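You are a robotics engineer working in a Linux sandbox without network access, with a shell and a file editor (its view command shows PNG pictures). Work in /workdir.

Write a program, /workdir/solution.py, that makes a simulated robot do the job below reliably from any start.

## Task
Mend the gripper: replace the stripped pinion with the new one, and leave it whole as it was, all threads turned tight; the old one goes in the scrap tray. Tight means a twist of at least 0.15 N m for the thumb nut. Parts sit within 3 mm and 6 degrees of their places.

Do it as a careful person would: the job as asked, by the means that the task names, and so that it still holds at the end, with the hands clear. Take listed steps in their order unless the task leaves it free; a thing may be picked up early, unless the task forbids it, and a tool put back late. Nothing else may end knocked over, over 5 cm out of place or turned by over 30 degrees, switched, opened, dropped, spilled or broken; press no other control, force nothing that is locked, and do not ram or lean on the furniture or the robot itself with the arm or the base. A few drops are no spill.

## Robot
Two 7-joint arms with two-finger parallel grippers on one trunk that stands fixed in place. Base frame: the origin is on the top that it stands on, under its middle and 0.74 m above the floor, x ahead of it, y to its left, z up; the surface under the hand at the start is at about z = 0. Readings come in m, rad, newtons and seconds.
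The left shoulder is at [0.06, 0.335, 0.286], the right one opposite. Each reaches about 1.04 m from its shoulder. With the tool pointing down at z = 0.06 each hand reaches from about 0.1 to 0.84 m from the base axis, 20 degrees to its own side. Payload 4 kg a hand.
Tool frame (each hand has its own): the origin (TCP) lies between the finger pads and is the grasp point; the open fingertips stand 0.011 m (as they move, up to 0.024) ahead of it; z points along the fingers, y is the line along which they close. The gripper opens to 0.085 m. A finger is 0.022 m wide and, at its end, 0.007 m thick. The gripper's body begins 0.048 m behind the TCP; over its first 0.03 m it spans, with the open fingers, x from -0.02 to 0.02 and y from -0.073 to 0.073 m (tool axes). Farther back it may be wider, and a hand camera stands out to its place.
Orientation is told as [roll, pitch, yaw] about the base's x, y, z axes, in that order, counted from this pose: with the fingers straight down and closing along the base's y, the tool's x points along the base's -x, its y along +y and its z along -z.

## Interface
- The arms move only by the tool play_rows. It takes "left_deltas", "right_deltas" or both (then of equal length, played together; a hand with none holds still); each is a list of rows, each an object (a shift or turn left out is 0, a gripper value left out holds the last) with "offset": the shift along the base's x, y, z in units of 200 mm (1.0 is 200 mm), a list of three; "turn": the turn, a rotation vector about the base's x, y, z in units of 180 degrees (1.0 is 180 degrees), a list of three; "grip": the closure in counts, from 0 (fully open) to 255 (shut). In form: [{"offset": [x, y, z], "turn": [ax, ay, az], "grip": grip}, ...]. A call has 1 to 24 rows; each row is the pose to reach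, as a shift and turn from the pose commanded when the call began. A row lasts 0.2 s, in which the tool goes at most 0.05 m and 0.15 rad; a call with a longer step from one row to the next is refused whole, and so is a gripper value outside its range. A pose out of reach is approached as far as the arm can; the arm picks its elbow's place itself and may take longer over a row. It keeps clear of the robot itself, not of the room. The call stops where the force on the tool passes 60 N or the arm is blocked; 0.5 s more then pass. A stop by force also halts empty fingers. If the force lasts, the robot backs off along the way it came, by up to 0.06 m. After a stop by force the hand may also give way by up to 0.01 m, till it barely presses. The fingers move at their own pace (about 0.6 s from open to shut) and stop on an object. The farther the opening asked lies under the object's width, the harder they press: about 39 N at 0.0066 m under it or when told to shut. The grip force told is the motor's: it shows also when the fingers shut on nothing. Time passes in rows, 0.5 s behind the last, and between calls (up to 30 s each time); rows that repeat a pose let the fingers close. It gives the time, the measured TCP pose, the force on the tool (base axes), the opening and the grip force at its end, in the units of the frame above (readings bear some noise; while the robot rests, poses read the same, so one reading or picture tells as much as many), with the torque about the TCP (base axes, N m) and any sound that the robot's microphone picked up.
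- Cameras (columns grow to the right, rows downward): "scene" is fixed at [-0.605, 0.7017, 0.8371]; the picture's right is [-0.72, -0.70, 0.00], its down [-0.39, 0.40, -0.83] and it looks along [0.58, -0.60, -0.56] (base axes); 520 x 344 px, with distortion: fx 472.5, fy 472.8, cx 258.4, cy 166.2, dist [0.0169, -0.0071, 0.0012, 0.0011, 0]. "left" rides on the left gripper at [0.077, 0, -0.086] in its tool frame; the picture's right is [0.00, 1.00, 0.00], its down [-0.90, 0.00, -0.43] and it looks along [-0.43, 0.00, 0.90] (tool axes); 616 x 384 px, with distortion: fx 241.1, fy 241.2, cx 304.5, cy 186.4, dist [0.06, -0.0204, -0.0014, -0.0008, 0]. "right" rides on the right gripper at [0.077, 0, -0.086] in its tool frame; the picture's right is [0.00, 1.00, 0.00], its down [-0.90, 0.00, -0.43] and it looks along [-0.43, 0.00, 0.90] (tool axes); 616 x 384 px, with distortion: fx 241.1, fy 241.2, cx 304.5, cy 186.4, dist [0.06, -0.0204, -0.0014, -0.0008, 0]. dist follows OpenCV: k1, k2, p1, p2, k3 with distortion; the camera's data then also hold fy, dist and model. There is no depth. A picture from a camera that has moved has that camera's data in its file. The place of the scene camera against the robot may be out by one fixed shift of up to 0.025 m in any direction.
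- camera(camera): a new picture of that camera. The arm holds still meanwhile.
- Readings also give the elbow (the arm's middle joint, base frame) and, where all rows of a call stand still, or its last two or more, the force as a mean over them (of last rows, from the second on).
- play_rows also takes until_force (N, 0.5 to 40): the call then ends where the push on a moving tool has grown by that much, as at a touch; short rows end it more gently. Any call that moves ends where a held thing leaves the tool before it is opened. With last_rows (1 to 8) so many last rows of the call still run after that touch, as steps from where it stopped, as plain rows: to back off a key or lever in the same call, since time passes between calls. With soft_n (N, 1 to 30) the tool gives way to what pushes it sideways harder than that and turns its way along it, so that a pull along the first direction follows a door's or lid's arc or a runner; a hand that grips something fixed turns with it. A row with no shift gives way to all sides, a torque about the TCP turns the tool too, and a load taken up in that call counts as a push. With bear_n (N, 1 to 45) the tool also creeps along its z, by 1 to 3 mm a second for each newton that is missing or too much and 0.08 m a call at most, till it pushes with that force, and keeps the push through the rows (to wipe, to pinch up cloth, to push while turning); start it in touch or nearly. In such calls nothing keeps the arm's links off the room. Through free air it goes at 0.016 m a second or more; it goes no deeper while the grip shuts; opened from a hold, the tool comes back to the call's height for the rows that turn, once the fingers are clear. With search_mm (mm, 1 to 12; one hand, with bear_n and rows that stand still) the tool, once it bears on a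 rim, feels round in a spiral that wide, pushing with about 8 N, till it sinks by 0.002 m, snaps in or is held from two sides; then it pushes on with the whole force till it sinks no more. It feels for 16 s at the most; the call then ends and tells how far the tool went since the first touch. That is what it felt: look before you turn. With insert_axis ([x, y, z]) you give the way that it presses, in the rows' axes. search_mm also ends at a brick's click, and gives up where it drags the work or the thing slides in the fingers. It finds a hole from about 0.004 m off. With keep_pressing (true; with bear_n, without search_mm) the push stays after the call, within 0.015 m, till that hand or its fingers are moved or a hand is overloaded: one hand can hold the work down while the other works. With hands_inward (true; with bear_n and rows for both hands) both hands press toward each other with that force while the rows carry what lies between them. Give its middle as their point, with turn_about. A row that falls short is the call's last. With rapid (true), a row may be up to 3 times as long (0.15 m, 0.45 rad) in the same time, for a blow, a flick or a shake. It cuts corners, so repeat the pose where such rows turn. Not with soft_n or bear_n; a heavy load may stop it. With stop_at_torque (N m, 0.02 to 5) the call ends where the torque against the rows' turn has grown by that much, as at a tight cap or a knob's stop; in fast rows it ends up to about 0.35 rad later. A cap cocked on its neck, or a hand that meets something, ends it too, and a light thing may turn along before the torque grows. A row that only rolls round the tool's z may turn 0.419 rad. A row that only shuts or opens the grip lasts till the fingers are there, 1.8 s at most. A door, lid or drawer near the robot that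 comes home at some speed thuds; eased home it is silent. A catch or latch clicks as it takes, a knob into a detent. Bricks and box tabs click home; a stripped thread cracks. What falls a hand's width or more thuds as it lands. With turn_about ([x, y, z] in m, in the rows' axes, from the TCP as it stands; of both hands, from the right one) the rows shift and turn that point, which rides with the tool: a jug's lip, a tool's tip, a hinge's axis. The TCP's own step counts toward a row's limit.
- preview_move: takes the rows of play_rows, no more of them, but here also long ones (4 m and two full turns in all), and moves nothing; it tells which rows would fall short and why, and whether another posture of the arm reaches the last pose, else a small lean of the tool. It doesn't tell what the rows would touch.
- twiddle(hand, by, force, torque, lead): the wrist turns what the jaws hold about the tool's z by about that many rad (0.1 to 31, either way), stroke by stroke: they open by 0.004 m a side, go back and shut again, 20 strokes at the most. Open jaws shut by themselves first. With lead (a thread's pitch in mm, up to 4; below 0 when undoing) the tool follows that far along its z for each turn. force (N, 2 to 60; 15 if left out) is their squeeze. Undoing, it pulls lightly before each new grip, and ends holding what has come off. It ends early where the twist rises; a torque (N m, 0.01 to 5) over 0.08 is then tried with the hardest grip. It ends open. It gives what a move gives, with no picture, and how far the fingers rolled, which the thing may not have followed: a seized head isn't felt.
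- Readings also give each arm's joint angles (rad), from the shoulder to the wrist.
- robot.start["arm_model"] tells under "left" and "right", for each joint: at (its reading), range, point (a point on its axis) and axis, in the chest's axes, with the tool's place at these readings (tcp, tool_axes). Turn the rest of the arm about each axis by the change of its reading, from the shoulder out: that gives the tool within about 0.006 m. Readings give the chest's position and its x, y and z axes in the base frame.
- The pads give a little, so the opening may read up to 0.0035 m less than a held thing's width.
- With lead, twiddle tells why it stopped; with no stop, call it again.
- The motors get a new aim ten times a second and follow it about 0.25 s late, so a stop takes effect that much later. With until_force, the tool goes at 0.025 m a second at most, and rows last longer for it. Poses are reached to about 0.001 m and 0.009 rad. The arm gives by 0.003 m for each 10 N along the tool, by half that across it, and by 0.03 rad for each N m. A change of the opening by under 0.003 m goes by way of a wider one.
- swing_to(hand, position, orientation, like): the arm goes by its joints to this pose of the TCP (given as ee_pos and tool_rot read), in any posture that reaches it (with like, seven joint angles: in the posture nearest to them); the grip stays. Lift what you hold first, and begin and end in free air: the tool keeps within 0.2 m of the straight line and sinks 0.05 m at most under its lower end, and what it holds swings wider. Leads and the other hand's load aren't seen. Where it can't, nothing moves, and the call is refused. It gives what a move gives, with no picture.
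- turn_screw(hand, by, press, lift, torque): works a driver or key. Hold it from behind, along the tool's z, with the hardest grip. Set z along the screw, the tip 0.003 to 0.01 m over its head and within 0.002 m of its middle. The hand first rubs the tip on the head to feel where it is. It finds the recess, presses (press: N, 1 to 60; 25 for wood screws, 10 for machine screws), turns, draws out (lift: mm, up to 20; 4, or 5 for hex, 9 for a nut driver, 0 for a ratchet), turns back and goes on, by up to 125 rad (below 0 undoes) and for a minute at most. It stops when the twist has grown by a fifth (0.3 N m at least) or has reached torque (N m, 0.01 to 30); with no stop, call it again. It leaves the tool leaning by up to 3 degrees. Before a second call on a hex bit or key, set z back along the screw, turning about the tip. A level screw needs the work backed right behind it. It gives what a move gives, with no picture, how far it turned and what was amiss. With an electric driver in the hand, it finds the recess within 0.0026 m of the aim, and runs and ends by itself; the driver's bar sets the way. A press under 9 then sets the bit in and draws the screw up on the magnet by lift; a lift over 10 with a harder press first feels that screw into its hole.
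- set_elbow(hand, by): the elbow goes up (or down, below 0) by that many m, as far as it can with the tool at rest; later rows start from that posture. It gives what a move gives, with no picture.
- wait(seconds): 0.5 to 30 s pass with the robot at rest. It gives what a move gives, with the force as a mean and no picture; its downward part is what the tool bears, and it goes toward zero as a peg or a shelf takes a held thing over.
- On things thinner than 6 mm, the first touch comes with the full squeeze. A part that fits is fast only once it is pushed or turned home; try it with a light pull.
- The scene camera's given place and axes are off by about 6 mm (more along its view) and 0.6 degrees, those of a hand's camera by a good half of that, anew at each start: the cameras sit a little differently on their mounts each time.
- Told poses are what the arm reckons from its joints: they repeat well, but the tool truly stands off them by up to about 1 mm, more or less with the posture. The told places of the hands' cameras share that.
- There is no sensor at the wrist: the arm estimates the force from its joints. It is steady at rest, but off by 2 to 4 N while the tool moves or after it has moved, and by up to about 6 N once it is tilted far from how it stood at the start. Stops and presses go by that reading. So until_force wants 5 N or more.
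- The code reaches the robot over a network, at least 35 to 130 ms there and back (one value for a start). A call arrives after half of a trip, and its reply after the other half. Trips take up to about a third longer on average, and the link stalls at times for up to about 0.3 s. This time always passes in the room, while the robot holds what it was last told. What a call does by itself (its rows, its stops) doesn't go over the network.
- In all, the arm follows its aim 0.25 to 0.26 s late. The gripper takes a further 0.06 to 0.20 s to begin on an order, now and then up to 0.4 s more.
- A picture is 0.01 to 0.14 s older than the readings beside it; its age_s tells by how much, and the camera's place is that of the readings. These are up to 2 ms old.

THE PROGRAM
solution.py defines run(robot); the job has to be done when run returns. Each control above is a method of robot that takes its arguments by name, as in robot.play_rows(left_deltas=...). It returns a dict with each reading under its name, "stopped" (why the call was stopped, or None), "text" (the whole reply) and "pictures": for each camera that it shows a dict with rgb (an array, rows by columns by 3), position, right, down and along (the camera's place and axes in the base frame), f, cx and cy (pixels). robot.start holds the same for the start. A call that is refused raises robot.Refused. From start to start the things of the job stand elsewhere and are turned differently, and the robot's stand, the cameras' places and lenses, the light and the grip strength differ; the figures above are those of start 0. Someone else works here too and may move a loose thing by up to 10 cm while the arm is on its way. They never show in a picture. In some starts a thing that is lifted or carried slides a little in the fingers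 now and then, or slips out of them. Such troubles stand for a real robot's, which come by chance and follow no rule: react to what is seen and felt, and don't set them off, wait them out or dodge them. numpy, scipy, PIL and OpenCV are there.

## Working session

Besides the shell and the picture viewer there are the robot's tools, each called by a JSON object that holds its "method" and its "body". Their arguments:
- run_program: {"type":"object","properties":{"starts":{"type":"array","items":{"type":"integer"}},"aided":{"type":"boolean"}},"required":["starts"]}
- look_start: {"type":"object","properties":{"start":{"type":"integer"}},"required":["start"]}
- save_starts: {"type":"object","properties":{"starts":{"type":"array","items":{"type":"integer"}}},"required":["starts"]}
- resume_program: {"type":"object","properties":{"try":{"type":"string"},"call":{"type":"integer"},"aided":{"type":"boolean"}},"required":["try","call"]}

Start 0 reads:
time: 0.0
left_ee_pos: [0.4367, 0.1425, 0.3162]
left_tool_rot: [0.002, 0.002, 0.002]
left_contact_force: [0.0, 0.0, 0.0]
left_moment: [0.0, 0.0, 0.0]
left_gripper_width: 0.0852
left_grip_force: 0.0
left_joint angles: [0.077, 0.323, -0.534, 1.491, 0.164, 1.377, 2.522]
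left_elbow: [0.19, 0.3258, 0.6859]
right_ee_pos: [0.4698, -0.2739, 0.3357]
right_tool_rot: [0.002, -0.002, 0.0]
right_contact_force: [0.0, 0.0, 0.0]
right_moment: [0.0, 0.0, 0.0]
right_gripper_width: 0.0852
right_grip_force: 0.0
right_joint angles: [-0.663, 0.557, -1.353, 1.454, 0.543, 1.555, 2.48]
right_elbow: [0.225, -0.4721, 0.646]
chest position: [0.0, -0.0001, 0.2859]
chest axes: [[1.0, 0.0004, 0.0], [-0.0004, 1.0, 0.0], [0.0, 0.0, 1.0]]
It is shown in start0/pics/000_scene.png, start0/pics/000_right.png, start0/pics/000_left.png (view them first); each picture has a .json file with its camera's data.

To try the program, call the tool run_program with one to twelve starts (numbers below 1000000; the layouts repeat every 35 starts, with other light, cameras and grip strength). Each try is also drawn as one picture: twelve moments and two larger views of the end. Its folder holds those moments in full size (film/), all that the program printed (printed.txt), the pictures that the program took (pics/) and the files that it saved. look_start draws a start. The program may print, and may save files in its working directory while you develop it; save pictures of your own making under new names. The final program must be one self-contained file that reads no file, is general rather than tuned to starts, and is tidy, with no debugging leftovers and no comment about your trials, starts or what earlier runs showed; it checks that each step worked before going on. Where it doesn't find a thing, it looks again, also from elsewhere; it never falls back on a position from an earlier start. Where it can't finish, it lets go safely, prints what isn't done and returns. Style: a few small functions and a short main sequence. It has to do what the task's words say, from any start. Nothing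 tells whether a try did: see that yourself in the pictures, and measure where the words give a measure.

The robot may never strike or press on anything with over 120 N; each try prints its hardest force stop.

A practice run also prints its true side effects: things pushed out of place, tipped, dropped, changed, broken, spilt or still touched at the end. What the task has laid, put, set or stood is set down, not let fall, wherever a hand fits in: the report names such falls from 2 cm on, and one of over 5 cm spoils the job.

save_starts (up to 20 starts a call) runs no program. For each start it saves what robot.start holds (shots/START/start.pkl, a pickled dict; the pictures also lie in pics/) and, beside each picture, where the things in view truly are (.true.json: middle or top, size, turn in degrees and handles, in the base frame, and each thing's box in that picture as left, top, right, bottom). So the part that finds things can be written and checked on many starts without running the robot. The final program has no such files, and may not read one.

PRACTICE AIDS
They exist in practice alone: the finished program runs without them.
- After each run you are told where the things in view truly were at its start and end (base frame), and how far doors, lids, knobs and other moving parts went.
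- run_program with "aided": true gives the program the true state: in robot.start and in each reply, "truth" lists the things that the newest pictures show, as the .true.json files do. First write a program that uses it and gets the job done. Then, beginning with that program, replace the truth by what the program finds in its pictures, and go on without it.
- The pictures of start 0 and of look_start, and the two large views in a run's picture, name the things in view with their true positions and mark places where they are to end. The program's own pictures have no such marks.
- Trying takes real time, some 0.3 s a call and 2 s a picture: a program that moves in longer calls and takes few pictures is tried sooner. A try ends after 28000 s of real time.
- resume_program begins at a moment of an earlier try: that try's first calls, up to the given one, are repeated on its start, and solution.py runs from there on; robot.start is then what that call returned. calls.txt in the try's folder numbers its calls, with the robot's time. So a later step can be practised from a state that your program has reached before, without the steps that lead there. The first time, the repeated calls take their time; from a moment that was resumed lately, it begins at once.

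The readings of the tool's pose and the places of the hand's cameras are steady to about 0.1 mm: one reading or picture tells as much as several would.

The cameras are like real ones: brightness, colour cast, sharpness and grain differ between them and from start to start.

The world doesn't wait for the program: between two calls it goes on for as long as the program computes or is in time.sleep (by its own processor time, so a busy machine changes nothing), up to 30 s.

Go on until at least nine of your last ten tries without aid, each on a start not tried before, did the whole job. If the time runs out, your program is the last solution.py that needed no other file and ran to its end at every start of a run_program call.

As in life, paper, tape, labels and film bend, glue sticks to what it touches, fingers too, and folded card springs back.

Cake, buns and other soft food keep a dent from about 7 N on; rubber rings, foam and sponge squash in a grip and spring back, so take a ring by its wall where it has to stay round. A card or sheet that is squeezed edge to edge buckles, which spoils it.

```bash
cd /workdir; ls -laR . | head -50; cat start0/pics/*.json; nproc; free -g; python3 -c "import cv2, numpy, scipy; print(cv2.__version__, numpy.__version__, scipy.__version__)"
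```

```text
.:
total 16
drwxr-xr-x  4 agent agent 4096 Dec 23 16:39 .
drwxr-xr-x 22 root  root  4096 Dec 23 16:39 ..
drwxr-xr-x  2 agent agent 4096 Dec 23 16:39 pics
drwxr-xr-x  3 agent agent 4096 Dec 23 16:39 start0

./pics:
total 8
drwxr-xr-x 2 agent agent 4096 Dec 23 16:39 .
drwxr-xr-x 4 agent agent 4096 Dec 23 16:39 ..

./start0:
total 12
drwxr-xr-x 3 agent agent 4096 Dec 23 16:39 .
drwxr-xr-x 4 agent agent 4096 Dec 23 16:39 ..
drwxr-xr-x 2 agent agent 4096 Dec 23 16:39 pics

./start0/pics:
total 880
drwxr-xr-x 2 agent agent   4096 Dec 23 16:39 .
drwxr-xr-x 3 agent agent   4096 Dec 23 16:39 ..
-rw-r--r-- 1 agent agent    271 Jan  1  1970 000_left.json
-rw-r--r-- 1 agent agent 307343 Jan  1  1970 000_left.png
-rw-r--r-- 1 agent agent    270 Jan  1  1970 000_right.json
-rw-r--r-- 1 agent agent 285960 Jan  1  1970 000_right.png
-rw-r--r-- 1 agent agent    277 Jan  1  1970 000_scene.json
-rw-r--r-- 1 agent agent 279909 Jan  1  1970 000_scene.png
{"position": [0.3603, 0.142, 0.402], "right": [-0.0015, 1.0, 0.0005], "down": [0.9033, 0.0011, 0.4289], "along": [0.4289, 0.0011, -0.9033], "f": 241.1, "cx": 304.5, "cy": 186.4, "fy": 241.2, "dist": [0.06, -0.0204, -0.0014, -0.0008, 0], "model": "radial", "age_s": 0.024}{"position": [0.3933, -0.2741, 0.422], "right": [0.0, 1.0, 0.0003], "down": [0.9019, -0.0001, 0.4319], "along": [0.4319, 0.0003, -0.9019], "f": 241.1, "cx": 304.5, "cy": 186.4, "fy": 241.2, "dist": [0.06, -0.0204, -0.0014, -0.0008, 0], "model": "radial", "age_s": 0.034}{"position": [-0.605, 0.7017, 0.8371], "right": [-0.7177, -0.6963, 0.0], "down": [-0.3885, 0.4004, -0.8299], "along": [0.5779, -0.5956, -0.5579], "f": 472.5, "cx": 258.4, "cy": 166.2, "fy": 472.8, "dist": [0.0169, -0.0071, 0.0012, 0.0011, 0], "model": "radial", "age_s": 0.053}2
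               total        used        free      shared  buff/cache   available
Mem:               3           0           3           0           0           3
Swap:              0           0           0
4.12.0 2.3.5 1.16.1
```

View /workdir/start0/pics/000_scene.png

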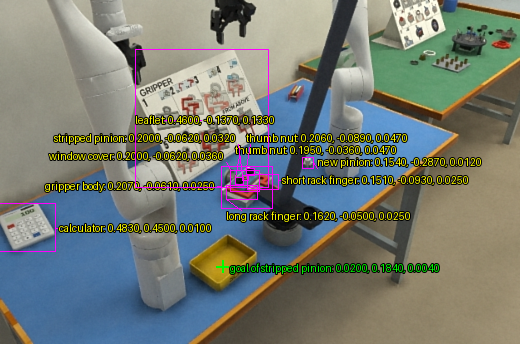

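View /workdir/start0/pics/000_right.png

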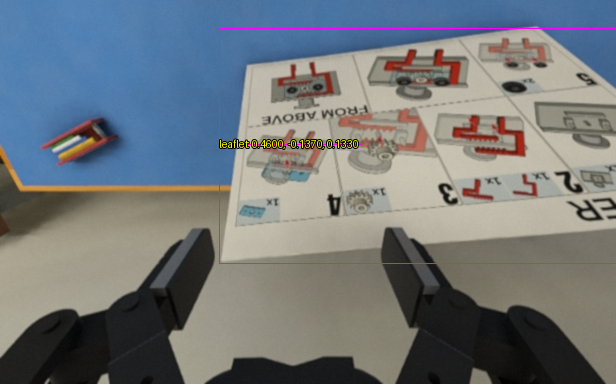

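View /workdir/start0/pics/000_left.png

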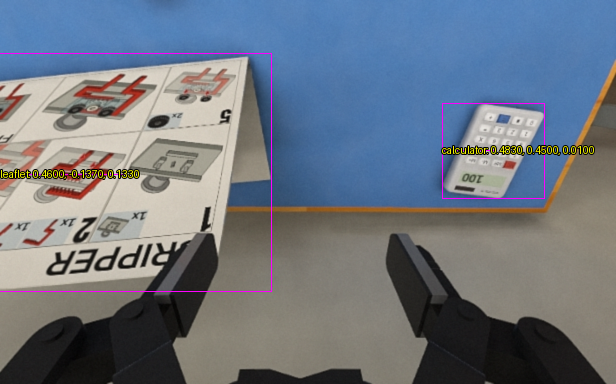

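{"method": "save_starts", "body": {"starts": [0,1,2,3,4,5,6,7,8,9,10,11,12,13,14,15,16,17,18,19]}}

```text
shots/0: start.pkl, pics/000_scene.true.json, pics/000_right.true.json, pics/000_left.true.json
shots/1: start.pkl, pics/000_scene.true.json, pics/000_right.true.json, pics/000_left.true.json
shots/2: start.pkl, pics/000_scene.true.json, pics/000_right.true.json, pics/000_left.true.json
shots/3: start.pkl, pics/000_scene.true.json, pics/000_right.true.json, pics/000_left.true.json
shots/4: start.pkl, pics/000_scene.true.json, pics/000_right.true.json, pics/000_left.true.json
shots/5: start.pkl, pics/000_scene.true.json, pics/000_right.true.json, pics/000_left.true.json
shots/6: start.pkl, pics/000_scene.true.json, pics/000_right.true.json, pics/000_left.true.json
shots/7: start.pkl, pics/000_scene.true.json, pics/000_right.true.json, pics/000_left.true.json
shots/8: start.pkl, pics/000_scene.true.json, pics/000_right.true.json, pics/000_left.true.json
shots/9: start.pkl, pics/000_scene.true.json, pics/000_right.true.json, pics/000_left.true.json
shots/10: start.pkl, pics/000_scene.true.json, pics/000_right.true.json, pics/000_left.true.json
shots/11: start.pkl, pics/000_scene.true.json, pics/000_right.true.json, pics/000_left.true.json
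shots/12: start.pkl, pics/000_scene.true.json, pics/000_right.true.json, pics/000_left.true.json
shots/13: start.pkl, pics/000_scene.true.json, pics/000_right.true.json, pics/000_left.true.json
shots/14: start.pkl, pics/000_scene.true.json, pics/000_right.true.json, pics/000_left.true.json
shots/15: start.pkl, pics/000_scene.true.json, pics/000_right.true.json, pics/000_left.true.json
shots/16: start.pkl, pics/000_scene.true.json, pics/000_right.true.json, pics/000_left.true.json
shots/17: start.pkl, pics/000_scene.true.json, pics/000_right.true.json, pics/000_left.true.json
shots/18: start.pkl, pics/000_scene.true.json, pics/000_right.true.json, pics/000_left.true.json
shots/19: start.pkl, pics/000_scene.true.json, pics/000_right.true.json, pics/000_left.true.json
```

{"method": "look_start", "body": {"start": 1}}

```text
time: 0.0
left_ee_pos: [0.376, -0.0102, 0.2498]
left_tool_rot: [0.0, 0.0, 0.0]
left_contact_force: [0.0, 0.0, 0.0]
left_moment: [0.0, 0.0, 0.0]
left_gripper_width: 0.0853
left_grip_force: 0.1
left_joint angles: [0.843, 0.417, 0.035, 1.517, -0.016, 1.21, 2.335]
left_elbow: [0.1768, 0.2059, 0.6711]
right_ee_pos: [0.3939, -0.4614, 0.3422]
right_tool_rot: [0.0, 0.0, 0.0]
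right_contact_force: [0.0, 0.0, 0.0]
right_moment: [0.0, 0.0, 0.0]
right_gripper_width: 0.0853
right_grip_force: 0.0
right_joint angles: [0.384, 0.138, 0.89, 1.644, -0.108, 1.412, -2.623]
right_elbow: [0.1211, -0.3139, 0.7018]
chest position: [0.0002, 0.0001, 0.2858]
chest axes: [[1.0, 0.0004, 0.0], [-0.0004, 1.0, 0.0], [0.0, 0.0, 1.0]]
pictures: runs/002_start1/pics/000_scene.png, runs/002_start1/pics/000_right.png, runs/002_start1/pics/000_left.png
```

```bash
cd /workdir; cat shots/0/pics/000_scene.true.json; echo; cat shots/1/pics/000_scene.true.json; echo; python3 -c "
import pickle
d=pickle.load(open('shots/0/start.pkl','rb'))
for k,v in d.items():
    if k=='pictures':
        for c,p in v.items(): print(c,{a:(b if a!='rgb' else b.shape) for a,b in p.items()})
    else: print(k,repr(v))
"
```

```text
{"time_s": 0.0, "things": [{"name": "gripper body", "centre": [0.207, -0.061, 0.025], "size": [0.14, 0.113, 0.05], "yaw": -78.0, "tilt": 0, "foot_top_z": [0.0, 0.05], "box": [221, 166, 272, 208]}, {"name": "short rack finger", "centre": [0.151, -0.093, 0.025], "size": [0.073, 0.083, 0.01], "yaw": -78.0, "tilt": 0, "foot_top_z": [0.02, 0.03], "box": [247, 174, 278, 189]}, {"name": "long rack finger", "centre": [0.162, -0.05, 0.025], "size": [0.073, 0.122, 0.01], "yaw": -78.0, "tilt": 0, "foot_top_z": [0.02, 0.03], "box": [226, 185, 257, 199]}, {"name": "new pinion", "centre": [0.154, -0.287, 0.012], "size": [0.035, 0.035, 0.024], "yaw": 72.0, "tilt": 0, "foot_top_z": [0.0, 0.024], "box": [302, 157, 313, 168]}, {"name": "window cover", "centre": [0.2, -0.062, 0.036], "size": [0.086, 0.046, 0.009], "yaw": -78.0, "tilt": 0, "foot_top_z": [0.031, 0.04], "box": [230, 170, 259, 191]}, {"name": "thumb nut", "centre": [0.195, -0.036, 0.047], "size": [0.024, 0.024, 0.014], "yaw":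 -78.0, "tilt": 0, "foot_top_z": [0.04, 0.054], "box": [235, 177, 243, 184]}, {"name": "thumb nut", "centre": [0.206, -0.089, 0.047], "size": [0.024, 0.024, 0.014], "yaw": -78.0, "tilt": 0, "foot_top_z": [0.04, 0.054], "box": [246, 168, 254, 175]}, {"name": "stripped pinion", "centre": [0.2, -0.062, 0.032], "size": [0.035, 0.035, 0.024], "yaw": -78.0, "tilt": 0, "foot_top_z": [0.02, 0.044], "box": [242, 175, 248, 180]}, {"name": "scrap tray", "top": [0.02, 0.184, 0.004], "size": [0.12, 0.09], "yaw": -87.0}, {"name": "leaflet", "centre": [0.46, -0.137, 0.133], "size": [0.42, 0.193, 0.265], "yaw": -84.0, "tilt": 0, "foot_top_z": [0.0, 0.265], "box": [135, 49, 268, 187]}, {"name": "calculator", "centre": [0.483, 0.45, 0.01], "size": [0.1, 0.145, 0.02], "yaw": -98.0, "tilt": 0, "foot_top_z": [0.0, 0.02], "box": [-2, 203, 55, 251]}]}
{"time_s": 0.0, "things": [{"name": "gripper body", "centre": [0.146, -0.136, 0.025], "size": [0.14, 0.113, 0.05], "yaw": -125.0, "tilt": 0, "foot_top_z": [0.0, 0.05], "box": [219, 194, 277, 245]}, {"name": "short rack finger", "centre": [0.085, -0.117, 0.025], "size": [0.073, 0.083, 0.01], "yaw": -125.0, "tilt": 0, "foot_top_z": [0.02, 0.03], "box": [243, 215, 274, 243]}, {"name": "long rack finger", "centre": [0.123, -0.096, 0.025], "size": [0.073, 0.122, 0.01], "yaw": -125.0, "tilt": 0, "foot_top_z": [0.02, 0.03], "box": [224, 213, 253, 246]}, {"name": "new pinion", "centre": [0.234, -0.378, 0.012], "size": [0.035, 0.035, 0.024], "yaw": -138.0, "tilt": 0, "foot_top_z": [0.0, 0.024], "box": [267, 150, 277, 161]}, {"name": "window cover", "centre": [0.141, -0.133, 0.036], "size": [0.086, 0.046, 0.009], "yaw": -125.0, "tilt": 0, "foot_top_z": [0.031, 0.04], "box": [229, 203, 266, 226]}, {"name": "thumb nut", "centre": [0.156, -0.11, 0.047], "size":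 [0.024, 0.024, 0.014], "yaw": -125.0, "tilt": 0, "foot_top_z": [0.04, 0.054], "box": [233, 208, 243, 218]}, {"name": "thumb nut", "centre": [0.125, -0.155, 0.047], "size": [0.024, 0.024, 0.014], "yaw": -125.0, "tilt": 0, "foot_top_z": [0.04, 0.054], "box": [253, 204, 263, 213]}, {"name": "stripped pinion", "centre": [0.141, -0.133, 0.032], "size": [0.035, 0.035, 0.024], "yaw": -125.0, "tilt": 0, "foot_top_z": [0.02, 0.044], "box": [244, 209, 251, 216]}, {"name": "scrap tray", "top": [0.153, 0.062, 0.004], "size": [0.12, 0.09], "yaw": -78.0}, {"name": "leaflet", "centre": [0.436, -0.194, 0.133], "size": [0.42, 0.193, 0.265], "yaw": -77.0, "tilt": 0, "foot_top_z": [0.0, 0.265], "box": [100, 51, 242, 224]}, {"name": "scrap tray", "centre": [0.153, 0.062, 0.015], "size": [0.13, 0.1, 0.03], "yaw": -78.0, "tilt": 0, "foot_top_z": [0.0, 0.03], "box": [158, 239, 224, 306]}, {"name": "hex key set", "centre": [0.504, -0.64, 0.014], "size": [0.105, 0.036, 0.028], "yaw": 115.0, "tilt": 0, "foot_top_z": [0.0, 0.028], "box": [246, 79, 261, 101]}]}
stopped None
text 'time: 0.0\nleft_ee_pos: [0.4367, 0.1425, 0.3162]\nleft_tool_rot: [0.002, 0.002, 0.002]\nleft_contact_force: [0.0, 0.0, 0.0]\nleft_moment: [0.0, 0.0, 0.0]\nleft_gripper_width: 0.0852\nleft_grip_force: 0.0\nleft_joint angles: [0.077, 0.323, -0.534, 1.491, 0.164, 1.377, 2.522]\nleft_elbow: [0.19, 0.3258, 0.6859]\nright_ee_pos: [0.4698, -0.2739, 0.3357]\nright_tool_rot: [0.002, -0.002, 0.0]\nright_contact_force: [0.0, 0.0, 0.0]\nright_moment: [0.0, 0.0, 0.0]\nright_gripper_width: 0.0852\nright_grip_force: 0.0\nright_joint angles: [-0.663, 0.557, -1.353, 1.454, 0.543, 1.555, 2.48]\nright_elbow: [0.225, -0.4721, 0.646]\nchest position: [0.0, -0.0001, 0.2859]\nchest axes: [[1.0, 0.0004, 0.0], [-0.0004, 1.0, 0.0], [0.0, 0.0, 1.0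]]'
time 0.0
left_ee_pos [0.4367, 0.1425, 0.3162]
left_tool_rot [0.002, 0.002, 0.002]
left_contact_force [0.0, 0.0, 0.0]
left_moment [0.0, 0.0, 0.0]
left_gripper_width 0.0852
left_grip_force 0.0
left_joint angles [0.077, 0.323, -0.534, 1.491, 0.164, 1.377, 2.522]
left_elbow [0.19, 0.3258, 0.6859]
right_ee_pos [0.4698, -0.2739, 0.3357]
right_tool_rot [0.002, -0.002, 0.0]
right_contact_force [0.0, 0.0, 0.0]
right_moment [0.0, 0.0, 0.0]
right_gripper_width 0.0852
right_grip_force 0.0
right_joint angles [-0.663, 0.557, -1.353, 1.454, 0.543, 1.555, 2.48]
right_elbow [0.225, -0.4721, 0.646]
chest position [0.0, -0.0001, 0.2859]
chest axes [[1.0, 0.0004, 0.0], [-0.0004, 1.0, 0.0], [0.0, 0.0, 1.0]]
scene {'position': array([-0.605 ,  0.7017,  0.8371]), 'right': array([-0.7177, -0.6963,  0.    ]), 'down': array([-0.3885,  0.4004, -0.8299]), 'along': array([ 0.5779, -0.5956, -0.5579]), 'f': 472.5, 'cx': 258.4, 'cy': 166.2, 'fy': 472.8, 'dist': array([ 0.0169, -0.0071,  0.0012,  0.0011,  0.    ]), 'model': 'radial', 'age_s': 0.053, 'rgb': (344, 520, 3)}
right {'position': array([ 0.3933, -0.2741,  0.422 ]), 'right': array([0.e+00, 1.e+00, 3.e-04]), 'down': array([ 9.019e-01, -1.000e-04,  4.319e-01]), 'along': array([ 4.319e-01,  3.000e-04, -9.019e-01]), 'f': 241.1, 'cx': 304.5, 'cy': 186.4, 'fy': 241.2, 'dist': array([ 0.06  , -0.0204, -0.0014, -0.0008,  0.    ]), 'model': 'radial', 'age_s': 0.034, 'rgb': (384, 616, 3)}
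left {'position': array([0.3603, 0.142 , 0.402 ]), 'right': array([-1.5e-03,  1.0e+00,  5.0e-04]), 'down': array([0.9033, 0.0011, 0.4289]), 'along': array([ 0.4289,  0.0011, -0.9033]), 'f': 241.1, 'cx': 304.5, 'cy': 186.4, 'fy': 241.2, 'dist': array([ 0.06  , -0.0204, -0.0014, -0.0008,  0.    ]), 'model': 'radial', 'age_s': 0.024, 'rgb': (384, 616, 3)}
arm_model {'left': {'at': [0.0761, 0.32201, -0.53372, 1.49016, 0.16476, 1.37654, 2.52113], 'range': [[-3.05433, 3.05433], [-2.19911, 2.19911], [-3.05433, 3.05433], [0.03491, 2.53073], [-3.05433, 3.05433], [-2.04204, 2.04204], [-3.05433, 3.05433]], 'point': [[0.06, 0.33, -0.1283], [0.0604, 0.3354, 0.0], [0.1273, 0.3366, 0.1996], [0.1902, 0.3263, 0.4002], [0.3531, 0.2024, 0.3605], [0.4376, 0.1419, 0.3398], [0.4372, 0.142, 0.1724]], 'axis': [[0.0, 0.0, -1.0], [0.0761, 0.9971, 0.0], [0.3156, -0.0241, 0.9486], [0.5467, 0.8217, -0.161], [0.7985, -0.5695, -0.1952], [0.5806, 0.8142, -0.0001], [-0.0019, 0.0013, -1.0]], 'slides': [False, False, False, False, False, False, False], 'tcp': [0.4369, 0.1422, 0.0303], 'tool_axes': [[-1.0, -0.0009, 0.0019], [-0.0009, 1.0, 0.0013], [-0.0019, 0.0013, -1.0]]}, 'right': {'at': [-0.66323, 0.55693, -1.3528, 1.45316, 0.54245, 1.55509, 2.48046], 'range': [[-3.05433, 3.05433], [-2.19911, 2.19911], [-3.05433, 3.05433], [0.03491, 2.53073], [-3.05433, 3.05433], [-2.04204, 2.04204], [-3.05433, 3.05433]], 'point': [[0.06, -0.33, -0.1283], [0.0567, -0.3342, 0.0], [0.1404, -0.4077, 0.1786], [0.2247, -0.4718, 0.3605], [0.3859, -0.3396, 0.3609], [0.4695, -0.2745, 0.3595], [0.4696, -0.2742, 0.192]], 'axis': [[0.0, 0.0, 1.0], [0.6157, 0.788, 0.0], [-0.4165, 0.3254, -0.8489], [-0.52, 0.6807, 0.516], [-0.7895, -0.6136, 0.0139], [-0.6136, 0.7896, -0.0003], [-0.0016, -0.0009, 1.0]], 'slides': [False, False, False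, False, False, False, False], 'tcp': [0.4698, -0.2741, 0.05], 'tool_axes': [[-1.0, 0.0005, -0.0016], [0.0004, 1.0, 0.0009], [0.0016, 0.0009, -1.0]]}}
```

View /workdir/runs/002_start1/pics/000_scene.png

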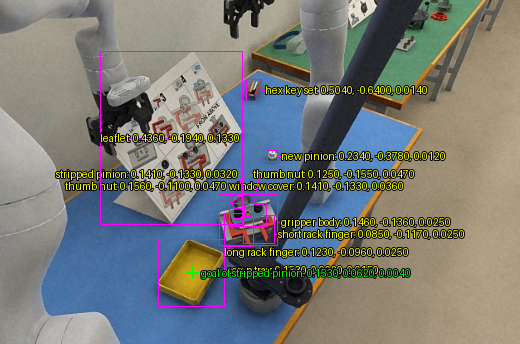

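{"method": "save_starts", "body": {"starts": [20,21,22,23,24,25,26,27,28,29,30,31,32,33,34]}}

```text
shots/20: start.pkl, pics/000_scene.true.json, pics/000_right.true.json, pics/000_left.true.json
shots/21: start.pkl, pics/000_scene.true.json, pics/000_right.true.json, pics/000_left.true.json
shots/22: start.pkl, pics/000_scene.true.json, pics/000_right.true.json, pics/000_left.true.json
shots/23: start.pkl, pics/000_scene.true.json, pics/000_right.true.json, pics/000_left.true.json
shots/24: start.pkl, pics/000_scene.true.json, pics/000_right.true.json, pics/000_left.true.json
shots/25: start.pkl, pics/000_scene.true.json, pics/000_right.true.json, pics/000_left.true.json
shots/26: start.pkl, pics/000_scene.true.json, pics/000_right.true.json, pics/000_left.true.json
shots/27: start.pkl, pics/000_scene.true.json, pics/000_right.true.json, pics/000_left.true.json
shots/28: start.pkl, pics/000_scene.true.json, pics/000_right.true.json, pics/000_left.true.json
shots/29: start.pkl, pics/000_scene.true.json, pics/000_right.true.json, pics/000_left.true.json
shots/30: start.pkl, pics/000_scene.true.json, pics/000_right.true.json, pics/000_left.true.json
shots/31: start.pkl, pics/000_scene.true.json, pics/000_right.true.json, pics/000_left.true.json
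shots/32: start.pkl, pics/000_scene.true.json, pics/000_right.true.json, pics/000_left.true.json
shots/33: start.pkl, pics/000_scene.true.json, pics/000_right.true.json, pics/000_left.true.json
shots/34: start.pkl, pics/000_scene.true.json, pics/000_right.true.json, pics/000_left.true.json
```

```bash
cd /workdir; cat > tab.py <<'E'
import json,pickle,glob,numpy as np
for s in range(35):
    th={}
    for c in ['scene','left','right']:
        for t in json.load(open(f'shots/{s}/pics/000_{c}.true.json'))['things']:
            th.setdefault(t['name'],t)
    d=pickle.load(open(f'shots/{s}/start.pkl','rb'))
    def f(n):
        if n not in th: return f'{n[:6]}:none'
        t=th[n]; c=t.get('centre',t.get('top'))
        return f"{n[:6]}:({c[0]:.3f},{c[1]:.3f},{c[2]:.3f}) {t['yaw']:.0f}"
    print(s,*[f(n) for n in ['window cover','new pinion','scrap tray','leaflet']], [ (n,th[n]['centre'][:2]) for n in th if n not in ['gripper body','short rack finger','long rack finger','new pinion','window cover','thumb nut','stripped pinion','scrap tray','leaflet']], 'L',d['left_ee_pos'],'R',d['right_ee_pos'], d['pictures']['scene']['position'])
E
python3 tab.py
```

```text
0 window:(0.200,-0.062,0.036) -78 new pi:(0.154,-0.287,0.012) 72 scrap :(0.020,0.184,0.004) -87 leafle:(0.460,-0.137,0.133) -84 [('calculator', [0.483, 0.45])] L [0.4367, 0.1425, 0.3162] R [0.4698, -0.2739, 0.3357] [-0.605   0.7017  0.8371]
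1 window:(0.141,-0.133,0.036) -125 new pi:(0.234,-0.378,0.012) -138 scrap :(0.153,0.062,0.004) -78 leafle:(0.436,-0.194,0.133) -77 [('hex key set', [0.504, -0.64])] L [0.376, -0.0102, 0.2498] R [0.3939, -0.4614, 0.3422] [-0.219   0.3263  0.7661]
2 window:(0.279,0.464,0.036) -179 new pi:(0.267,0.247,0.012) -9 scrap :(0.601,0.442,0.004) -103 leafle:(0.459,0.094,0.133) -144 [] L [0.4889, 0.5119, 0.3075] R [0.3737, 0.0422, 0.3516] [0.5619 1.1025 0.6571]
3 window:(0.364,0.341,0.036) -116 new pi:(0.196,0.199,0.012) 78 scrap :(0.445,0.562,0.004) -128 leafle:(0.529,0.172,0.133) -139 [] L [0.4372, 0.6435, 0.3328] R [0.3721, 0.054, 0.2839] [0.7151 1.3202 0.7291]
4 window:(0.167,-0.061,0.036) -16 new pi:(0.064,-0.229,0.012) 130 scrap :(0.286,0.169,0.004) -100 leafle:(0.398,-0.213,0.133) -88 [('hex key set', [0.504, -0.64]), ('calculator', [0.484, 0.45])] L [0.4432, 0.122, 0.3039] R [0.5165, -0.3558, 0.253] [-0.1859  0.3884  0.8005]
5 window:(0.171,-0.139,0.036) -65 new pi:(0.213,0.088,0.012) 137 scrap :(0.029,0.147,0.004) -118 leafle:(0.386,-0.018,0.133) -91 [('hex key set', [0.504, -0.54]), ('safety goggles', [0.594, -0.95])] L [0.3761, -0.0087, 0.3412] R [0.4346, -0.6151, 0.2483] [-0.5424  0.6465  1.5148]
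6 window:(0.217,-0.207,0.036) -101 new pi:(0.200,-0.073,0.012) -5 scrap :(0.151,0.113,0.004) -108 leafle:(0.462,-0.072,0.133) -92 [('hex key set', [0.504, -0.64])] L [0.3762, -0.004, 0.254] R [0.4529, -0.6, 0.2552] [-0.3259  0.3852  1.1673]
7 window:(0.169,0.149,0.036) 76 new pi:none scrap :(0.243,-0.083,0.004) 61 leafle:none [] L [0.457, 0.5978, 0.2923] R [0.3763, 0.0029, 0.2629] [ 0.643  -0.7326  0.8314]
8 window:(0.164,-0.062,0.036) -89 new pi:(0.106,-0.206,0.012) 70 scrap :(0.196,0.187,0.015) -101 leafle:(0.445,-0.111,0.133) -84 [('calculator', [0.483, 0.45]), ('hex key set', [0.504, -0.64])] L [0.4507, 0.0898, 0.2497] R [0.5629, -0.2771, 0.2481] [-0.2888  0.4974  0.6272]
9 window:(0.202,-0.221,0.036) -112 new pi:(-0.050,-0.495,0.012) 118 scrap :(0.170,0.008,0.004) -93 leafle:(0.440,-0.414,0.133) -93 [] L [0.3696, -0.0727, 0.3292] R [0.4447, -0.4942, 0.3505] [-0.1902  0.341   0.6232]
10 window:(0.171,-0.013,0.036) -66 new pi:(0.113,-0.167,0.012) 75 scrap :(0.185,0.182,0.004) -119 leafle:(0.421,-0.112,0.133) -87 [('calculator', [0.484, 0.45])] L [0.4997, 0.2123, 0.2535] R [0.4431, -0.1232, 0.3268] [-0.0935  0.368   0.8296]
11 window:(0.197,0.202,0.036) 113 new pi:(0.066,0.127,0.012) 123 scrap :(0.235,-0.098,0.004) 107 leafle:none [] L [0.4088, 0.4754, 0.3112] R [0.3762, 0.009, 0.3367] [ 0.4528 -0.3985  0.7485]
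12 window:(0.192,-0.073,0.036) 147 new pi:(-0.094,0.016,0.012) -53 scrap :(0.177,-0.387,0.004) 87 leafle:none [] L [0.3714, -0.0589, 0.3422] R [0.4418, -0.5286, 0.278] [ 0.7191 -0.8927  0.3586]
13 window:(0.095,-0.155,0.036) -161 new pi:(-0.057,-0.246,0.012) -53 scrap :(0.091,0.149,0.004) -69 leafle:(0.379,-0.075,0.133) -83 [('hex key set', [0.454, -0.69])] L [0.5423, -0.0329, 0.317] R [0.3681, -0.5077, 0.3359] [-0.1007 -0.2122  0.9904]
14 window:(0.189,-0.020,0.036) -115 new pi:(0.022,-0.214,0.012) 42 scrap :(0.214,0.259,0.004) -91 leafle:(0.444,-0.023,0.133) -84 [('calculator', [0.483, 0.55])] L [0.3824, 0.255, 0.3297] R [0.4376, -0.1405, 0.2996] [-0.2414 -0.4847  0.5823]
15 window:(0.166,-0.090,0.036) -123 new pi:(0.068,-0.223,0.012) 31 scrap :(0.136,0.105,0.004) 168 leafle:(0.401,0.088,0.133) -88 [('hex key set', [0.504, -0.54])] L [0.5435, -0.0063, 0.2968] R [0.4797, -0.385, 0.2762] [-0.2288 -0.539   0.7211]
16 window:(0.175,-0.065,0.036) -140 new pi:(0.073,-0.202,0.012) 112 scrap :(0.245,0.288,0.004) -72 leafle:(0.449,-0.052,0.133) -101 [('hex key set', [0.504, -0.54])] L [0.4386, 0.1375, 0.3507] R [0.4878, -0.2395, 0.304] [-0.3478 -0.3197  0.7178]
17 window:(0.233,0.166,0.036) 86 new pi:(0.046,0.246,0.012) 136 scrap :(0.136,-0.158,0.004) 110 leafle:none [] L [0.414, 0.6287, 0.2647] R [0.376, 0.0085, 0.3344] [ 0.8187 -0.4499  1.0635]
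18 window:(0.172,-0.171,0.036) -65 new pi:(0.208,-0.394,0.012) -127 scrap :(0.151,0.077,0.004) -82 leafle:(0.470,-0.184,0.133) -84 [('hex key set', [0.504, -0.74])] L [0.3749, -0.0305, 0.2703] R [0.4084, -0.4711, 0.2935] [-0.138   0.5067  0.5883]
19 window:(0.206,-0.139,0.036) -47 new pi:(0.029,-0.131,0.012) -6 scrap :none leafle:(0.463,-0.058,0.133) -87 [('hex key set', [0.504, -0.64])] L [0.543, 0.0198, 0.3214] R [0.4102, -0.4915, 0.3019] [-0.1048  0.4103  0.7945]
20 window:(0.128,-0.160,0.036) -54 new pi:(-0.022,-0.137,0.012) 78 scrap :(0.018,0.148,0.004) -103 leafle:(0.341,-0.185,0.133) -88 [('hex key set', [0.454, -0.69])] L [0.3766, -0.0064, 0.2759] R [0.4865, -0.5393, 0.2668] [-0.2418  0.4972  0.7565]
21 window:(0.164,0.167,0.036) 95 new pi:(0.012,0.100,0.012) 61 scrap :(0.164,-0.095,0.004) 85 leafle:none [] L [0.4379, 0.5795, 0.2444] R [0.3716, 0.061, 0.2774] [0.3901 0.2617 1.0348]
22 window:(0.126,-0.147,0.036) -99 new pi:(0.279,-0.244,0.012) 178 scrap :(0.220,0.179,0.004) -82 leafle:(0.437,-0.094,0.133) -82 [('hex key set', [0.504, -0.64])] L [0.5354, -0.0912, 0.2514] R [0.4258, -0.4598, 0.3296] [-0.0558 -0.1483  1.0069]
23 window:(0.249,-0.175,0.036) 89 new pi:(0.171,-0.317,0.012) 51 scrap :(0.323,-0.420,0.004) 112 leafle:none [] L [0.376, -0.0036, 0.349] R [0.4145, -0.5881, 0.298] [ 0.4911 -0.5258  1.2653]
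24 window:(0.179,-0.154,0.036) -173 new pi:(0.267,-0.339,0.012) 111 scrap :(0.147,0.039,0.004) -83 leafle:(0.428,-0.055,0.133) -107 [('hex key set', [0.504, -0.69])] L [0.3764, -0.0036, 0.2688] R [0.3602, -0.5136, 0.35] [-0.1932 -0.2064  0.9511]
25 window:(0.169,0.079,0.036) -109 new pi:(-0.097,0.120,0.012) -90 scrap :(0.390,0.416,0.004) -159 leafle:(0.459,0.022,0.133) -141 [] L [0.465, 0.5464, 0.3248] R [0.3754, 0.0281, 0.3455] [-0.8882  0.1732  1.2888]
26 window:(0.166,-0.188,0.036) -102 new pi:(0.227,-0.350,0.012) 89 scrap :(0.193,0.205,0.004) -114 leafle:(0.414,-0.191,0.133) -75 [('hex key set', [0.504, -0.64])] L [0.3751, -0.0322, 0.2522] R [0.4087, -0.5456, 0.3516] [-0.5452  0.2411  0.6561]
27 window:(0.184,0.127,0.036) 150 new pi:(-0.042,0.310,0.012) -3 scrap :(0.206,-0.074,0.004) 101 leafle:none [] L [0.4664, 0.5008, 0.3341] R [0.3762, 0.0104, 0.3109] [ 0.5549 -0.4652  0.6418]
28 window:(0.166,0.024,0.036) 119 new pi:(0.191,0.253,0.012) -174 scrap :(0.036,-0.162,0.004) 100 leafle:none [] L [0.483, 0.2481, 0.32] R [0.4261, -0.1729, 0.325] [ 0.6045 -0.7448  0.9502]
29 window:(0.192,-0.020,0.036) -70 new pi:(0.233,-0.221,0.012) 55 scrap :(0.057,0.183,0.004) -124 leafle:(0.444,-0.035,0.133) -95 [('calculator', [0.483, 0.45])] L [0.4984, 0.2169, 0.2725] R [0.4407, -0.1327, 0.2812] [-0.2527  0.4838  0.7334]
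30 window:(0.052,0.157,0.036) 107 new pi:none scrap :(0.018,-0.143,0.004) 111 leafle:none [] L [0.4227, 0.6428, 0.2924] R [0.3761, 0.0018, 0.3124] [ 0.5805 -0.4564  0.6891]
31 window:(0.226,0.109,0.036) 51 new pi:(0.012,0.096,0.012) 165 scrap :(0.131,-0.108,0.004) 108 leafle:none [] L [0.4868, 0.5061, 0.3274] R [0.3752, -0.0295, 0.3193] [ 0.5814 -0.4923  0.6425]
32 window:(0.339,0.338,0.036) -119 new pi:(0.267,0.208,0.012) 157 scrap :(0.451,0.549,0.004) -129 leafle:(0.565,0.184,0.133) -141 [] L [0.415, 0.4696, 0.3366] R [0.374, 0.0435, 0.3214] [0.5453 1.1636 1.0385]
33 window:(0.312,0.348,0.036) -138 new pi:(0.260,0.207,0.012) -33 scrap :(0.465,0.576,0.004) -105 leafle:(0.574,0.134,0.133) -142 [] L [0.4267, 0.4711, 0.3209] R [0.373, 0.049, 0.3401] [0.5097 0.9897 0.7724]
34 window:(0.184,-0.062,0.036) -148 new pi:(0.047,-0.097,0.012) -168 scrap :(0.124,0.147,0.004) -67 leafle:(0.459,0.092,0.133) -87 [('hex key set', [0.504, -0.54])] L [0.5898, 0.0919, 0.2707] R [0.4345, -0.3264, 0.2966] [-0.0878  0.31    0.8625]
```

```bash
cd /workdir; cat > mont.py <<'E'
import pickle,numpy as np,cv2,sys
from PIL import Image
def mont(ims,n):
    h=max(i.shape[0] for i in ims); w=max(i.shape[1] for i in ims)
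    rows=(len(ims)+n-1)//n
    M=np.zeros((rows*h,n*w,3),np.uint8)
    for k,i in enumerate(ims):
        M[k//n*h:k//n*h+i.shape[0],k%n*w:k%n*w+i.shape[1]]=i
    return M
if __name__=='__main__':
  for g in range(3):
    ims=[]
    for s in range(g*12,min(35,g*12+12)):
        d=pickle.load(open(f'shots/{s}/start.pkl','rb'))
        im=d['pictures']['scene']['rgb'].copy()
        cv2.putText(im,str(s),(5,25),0,0.9,(255,0,0),2)
        ims.append(im)
    Image.fromarray(mont(ims,3)).save(f'pics/m{g}.png')
E
python3 mont.py
```

```text
(no output)
```

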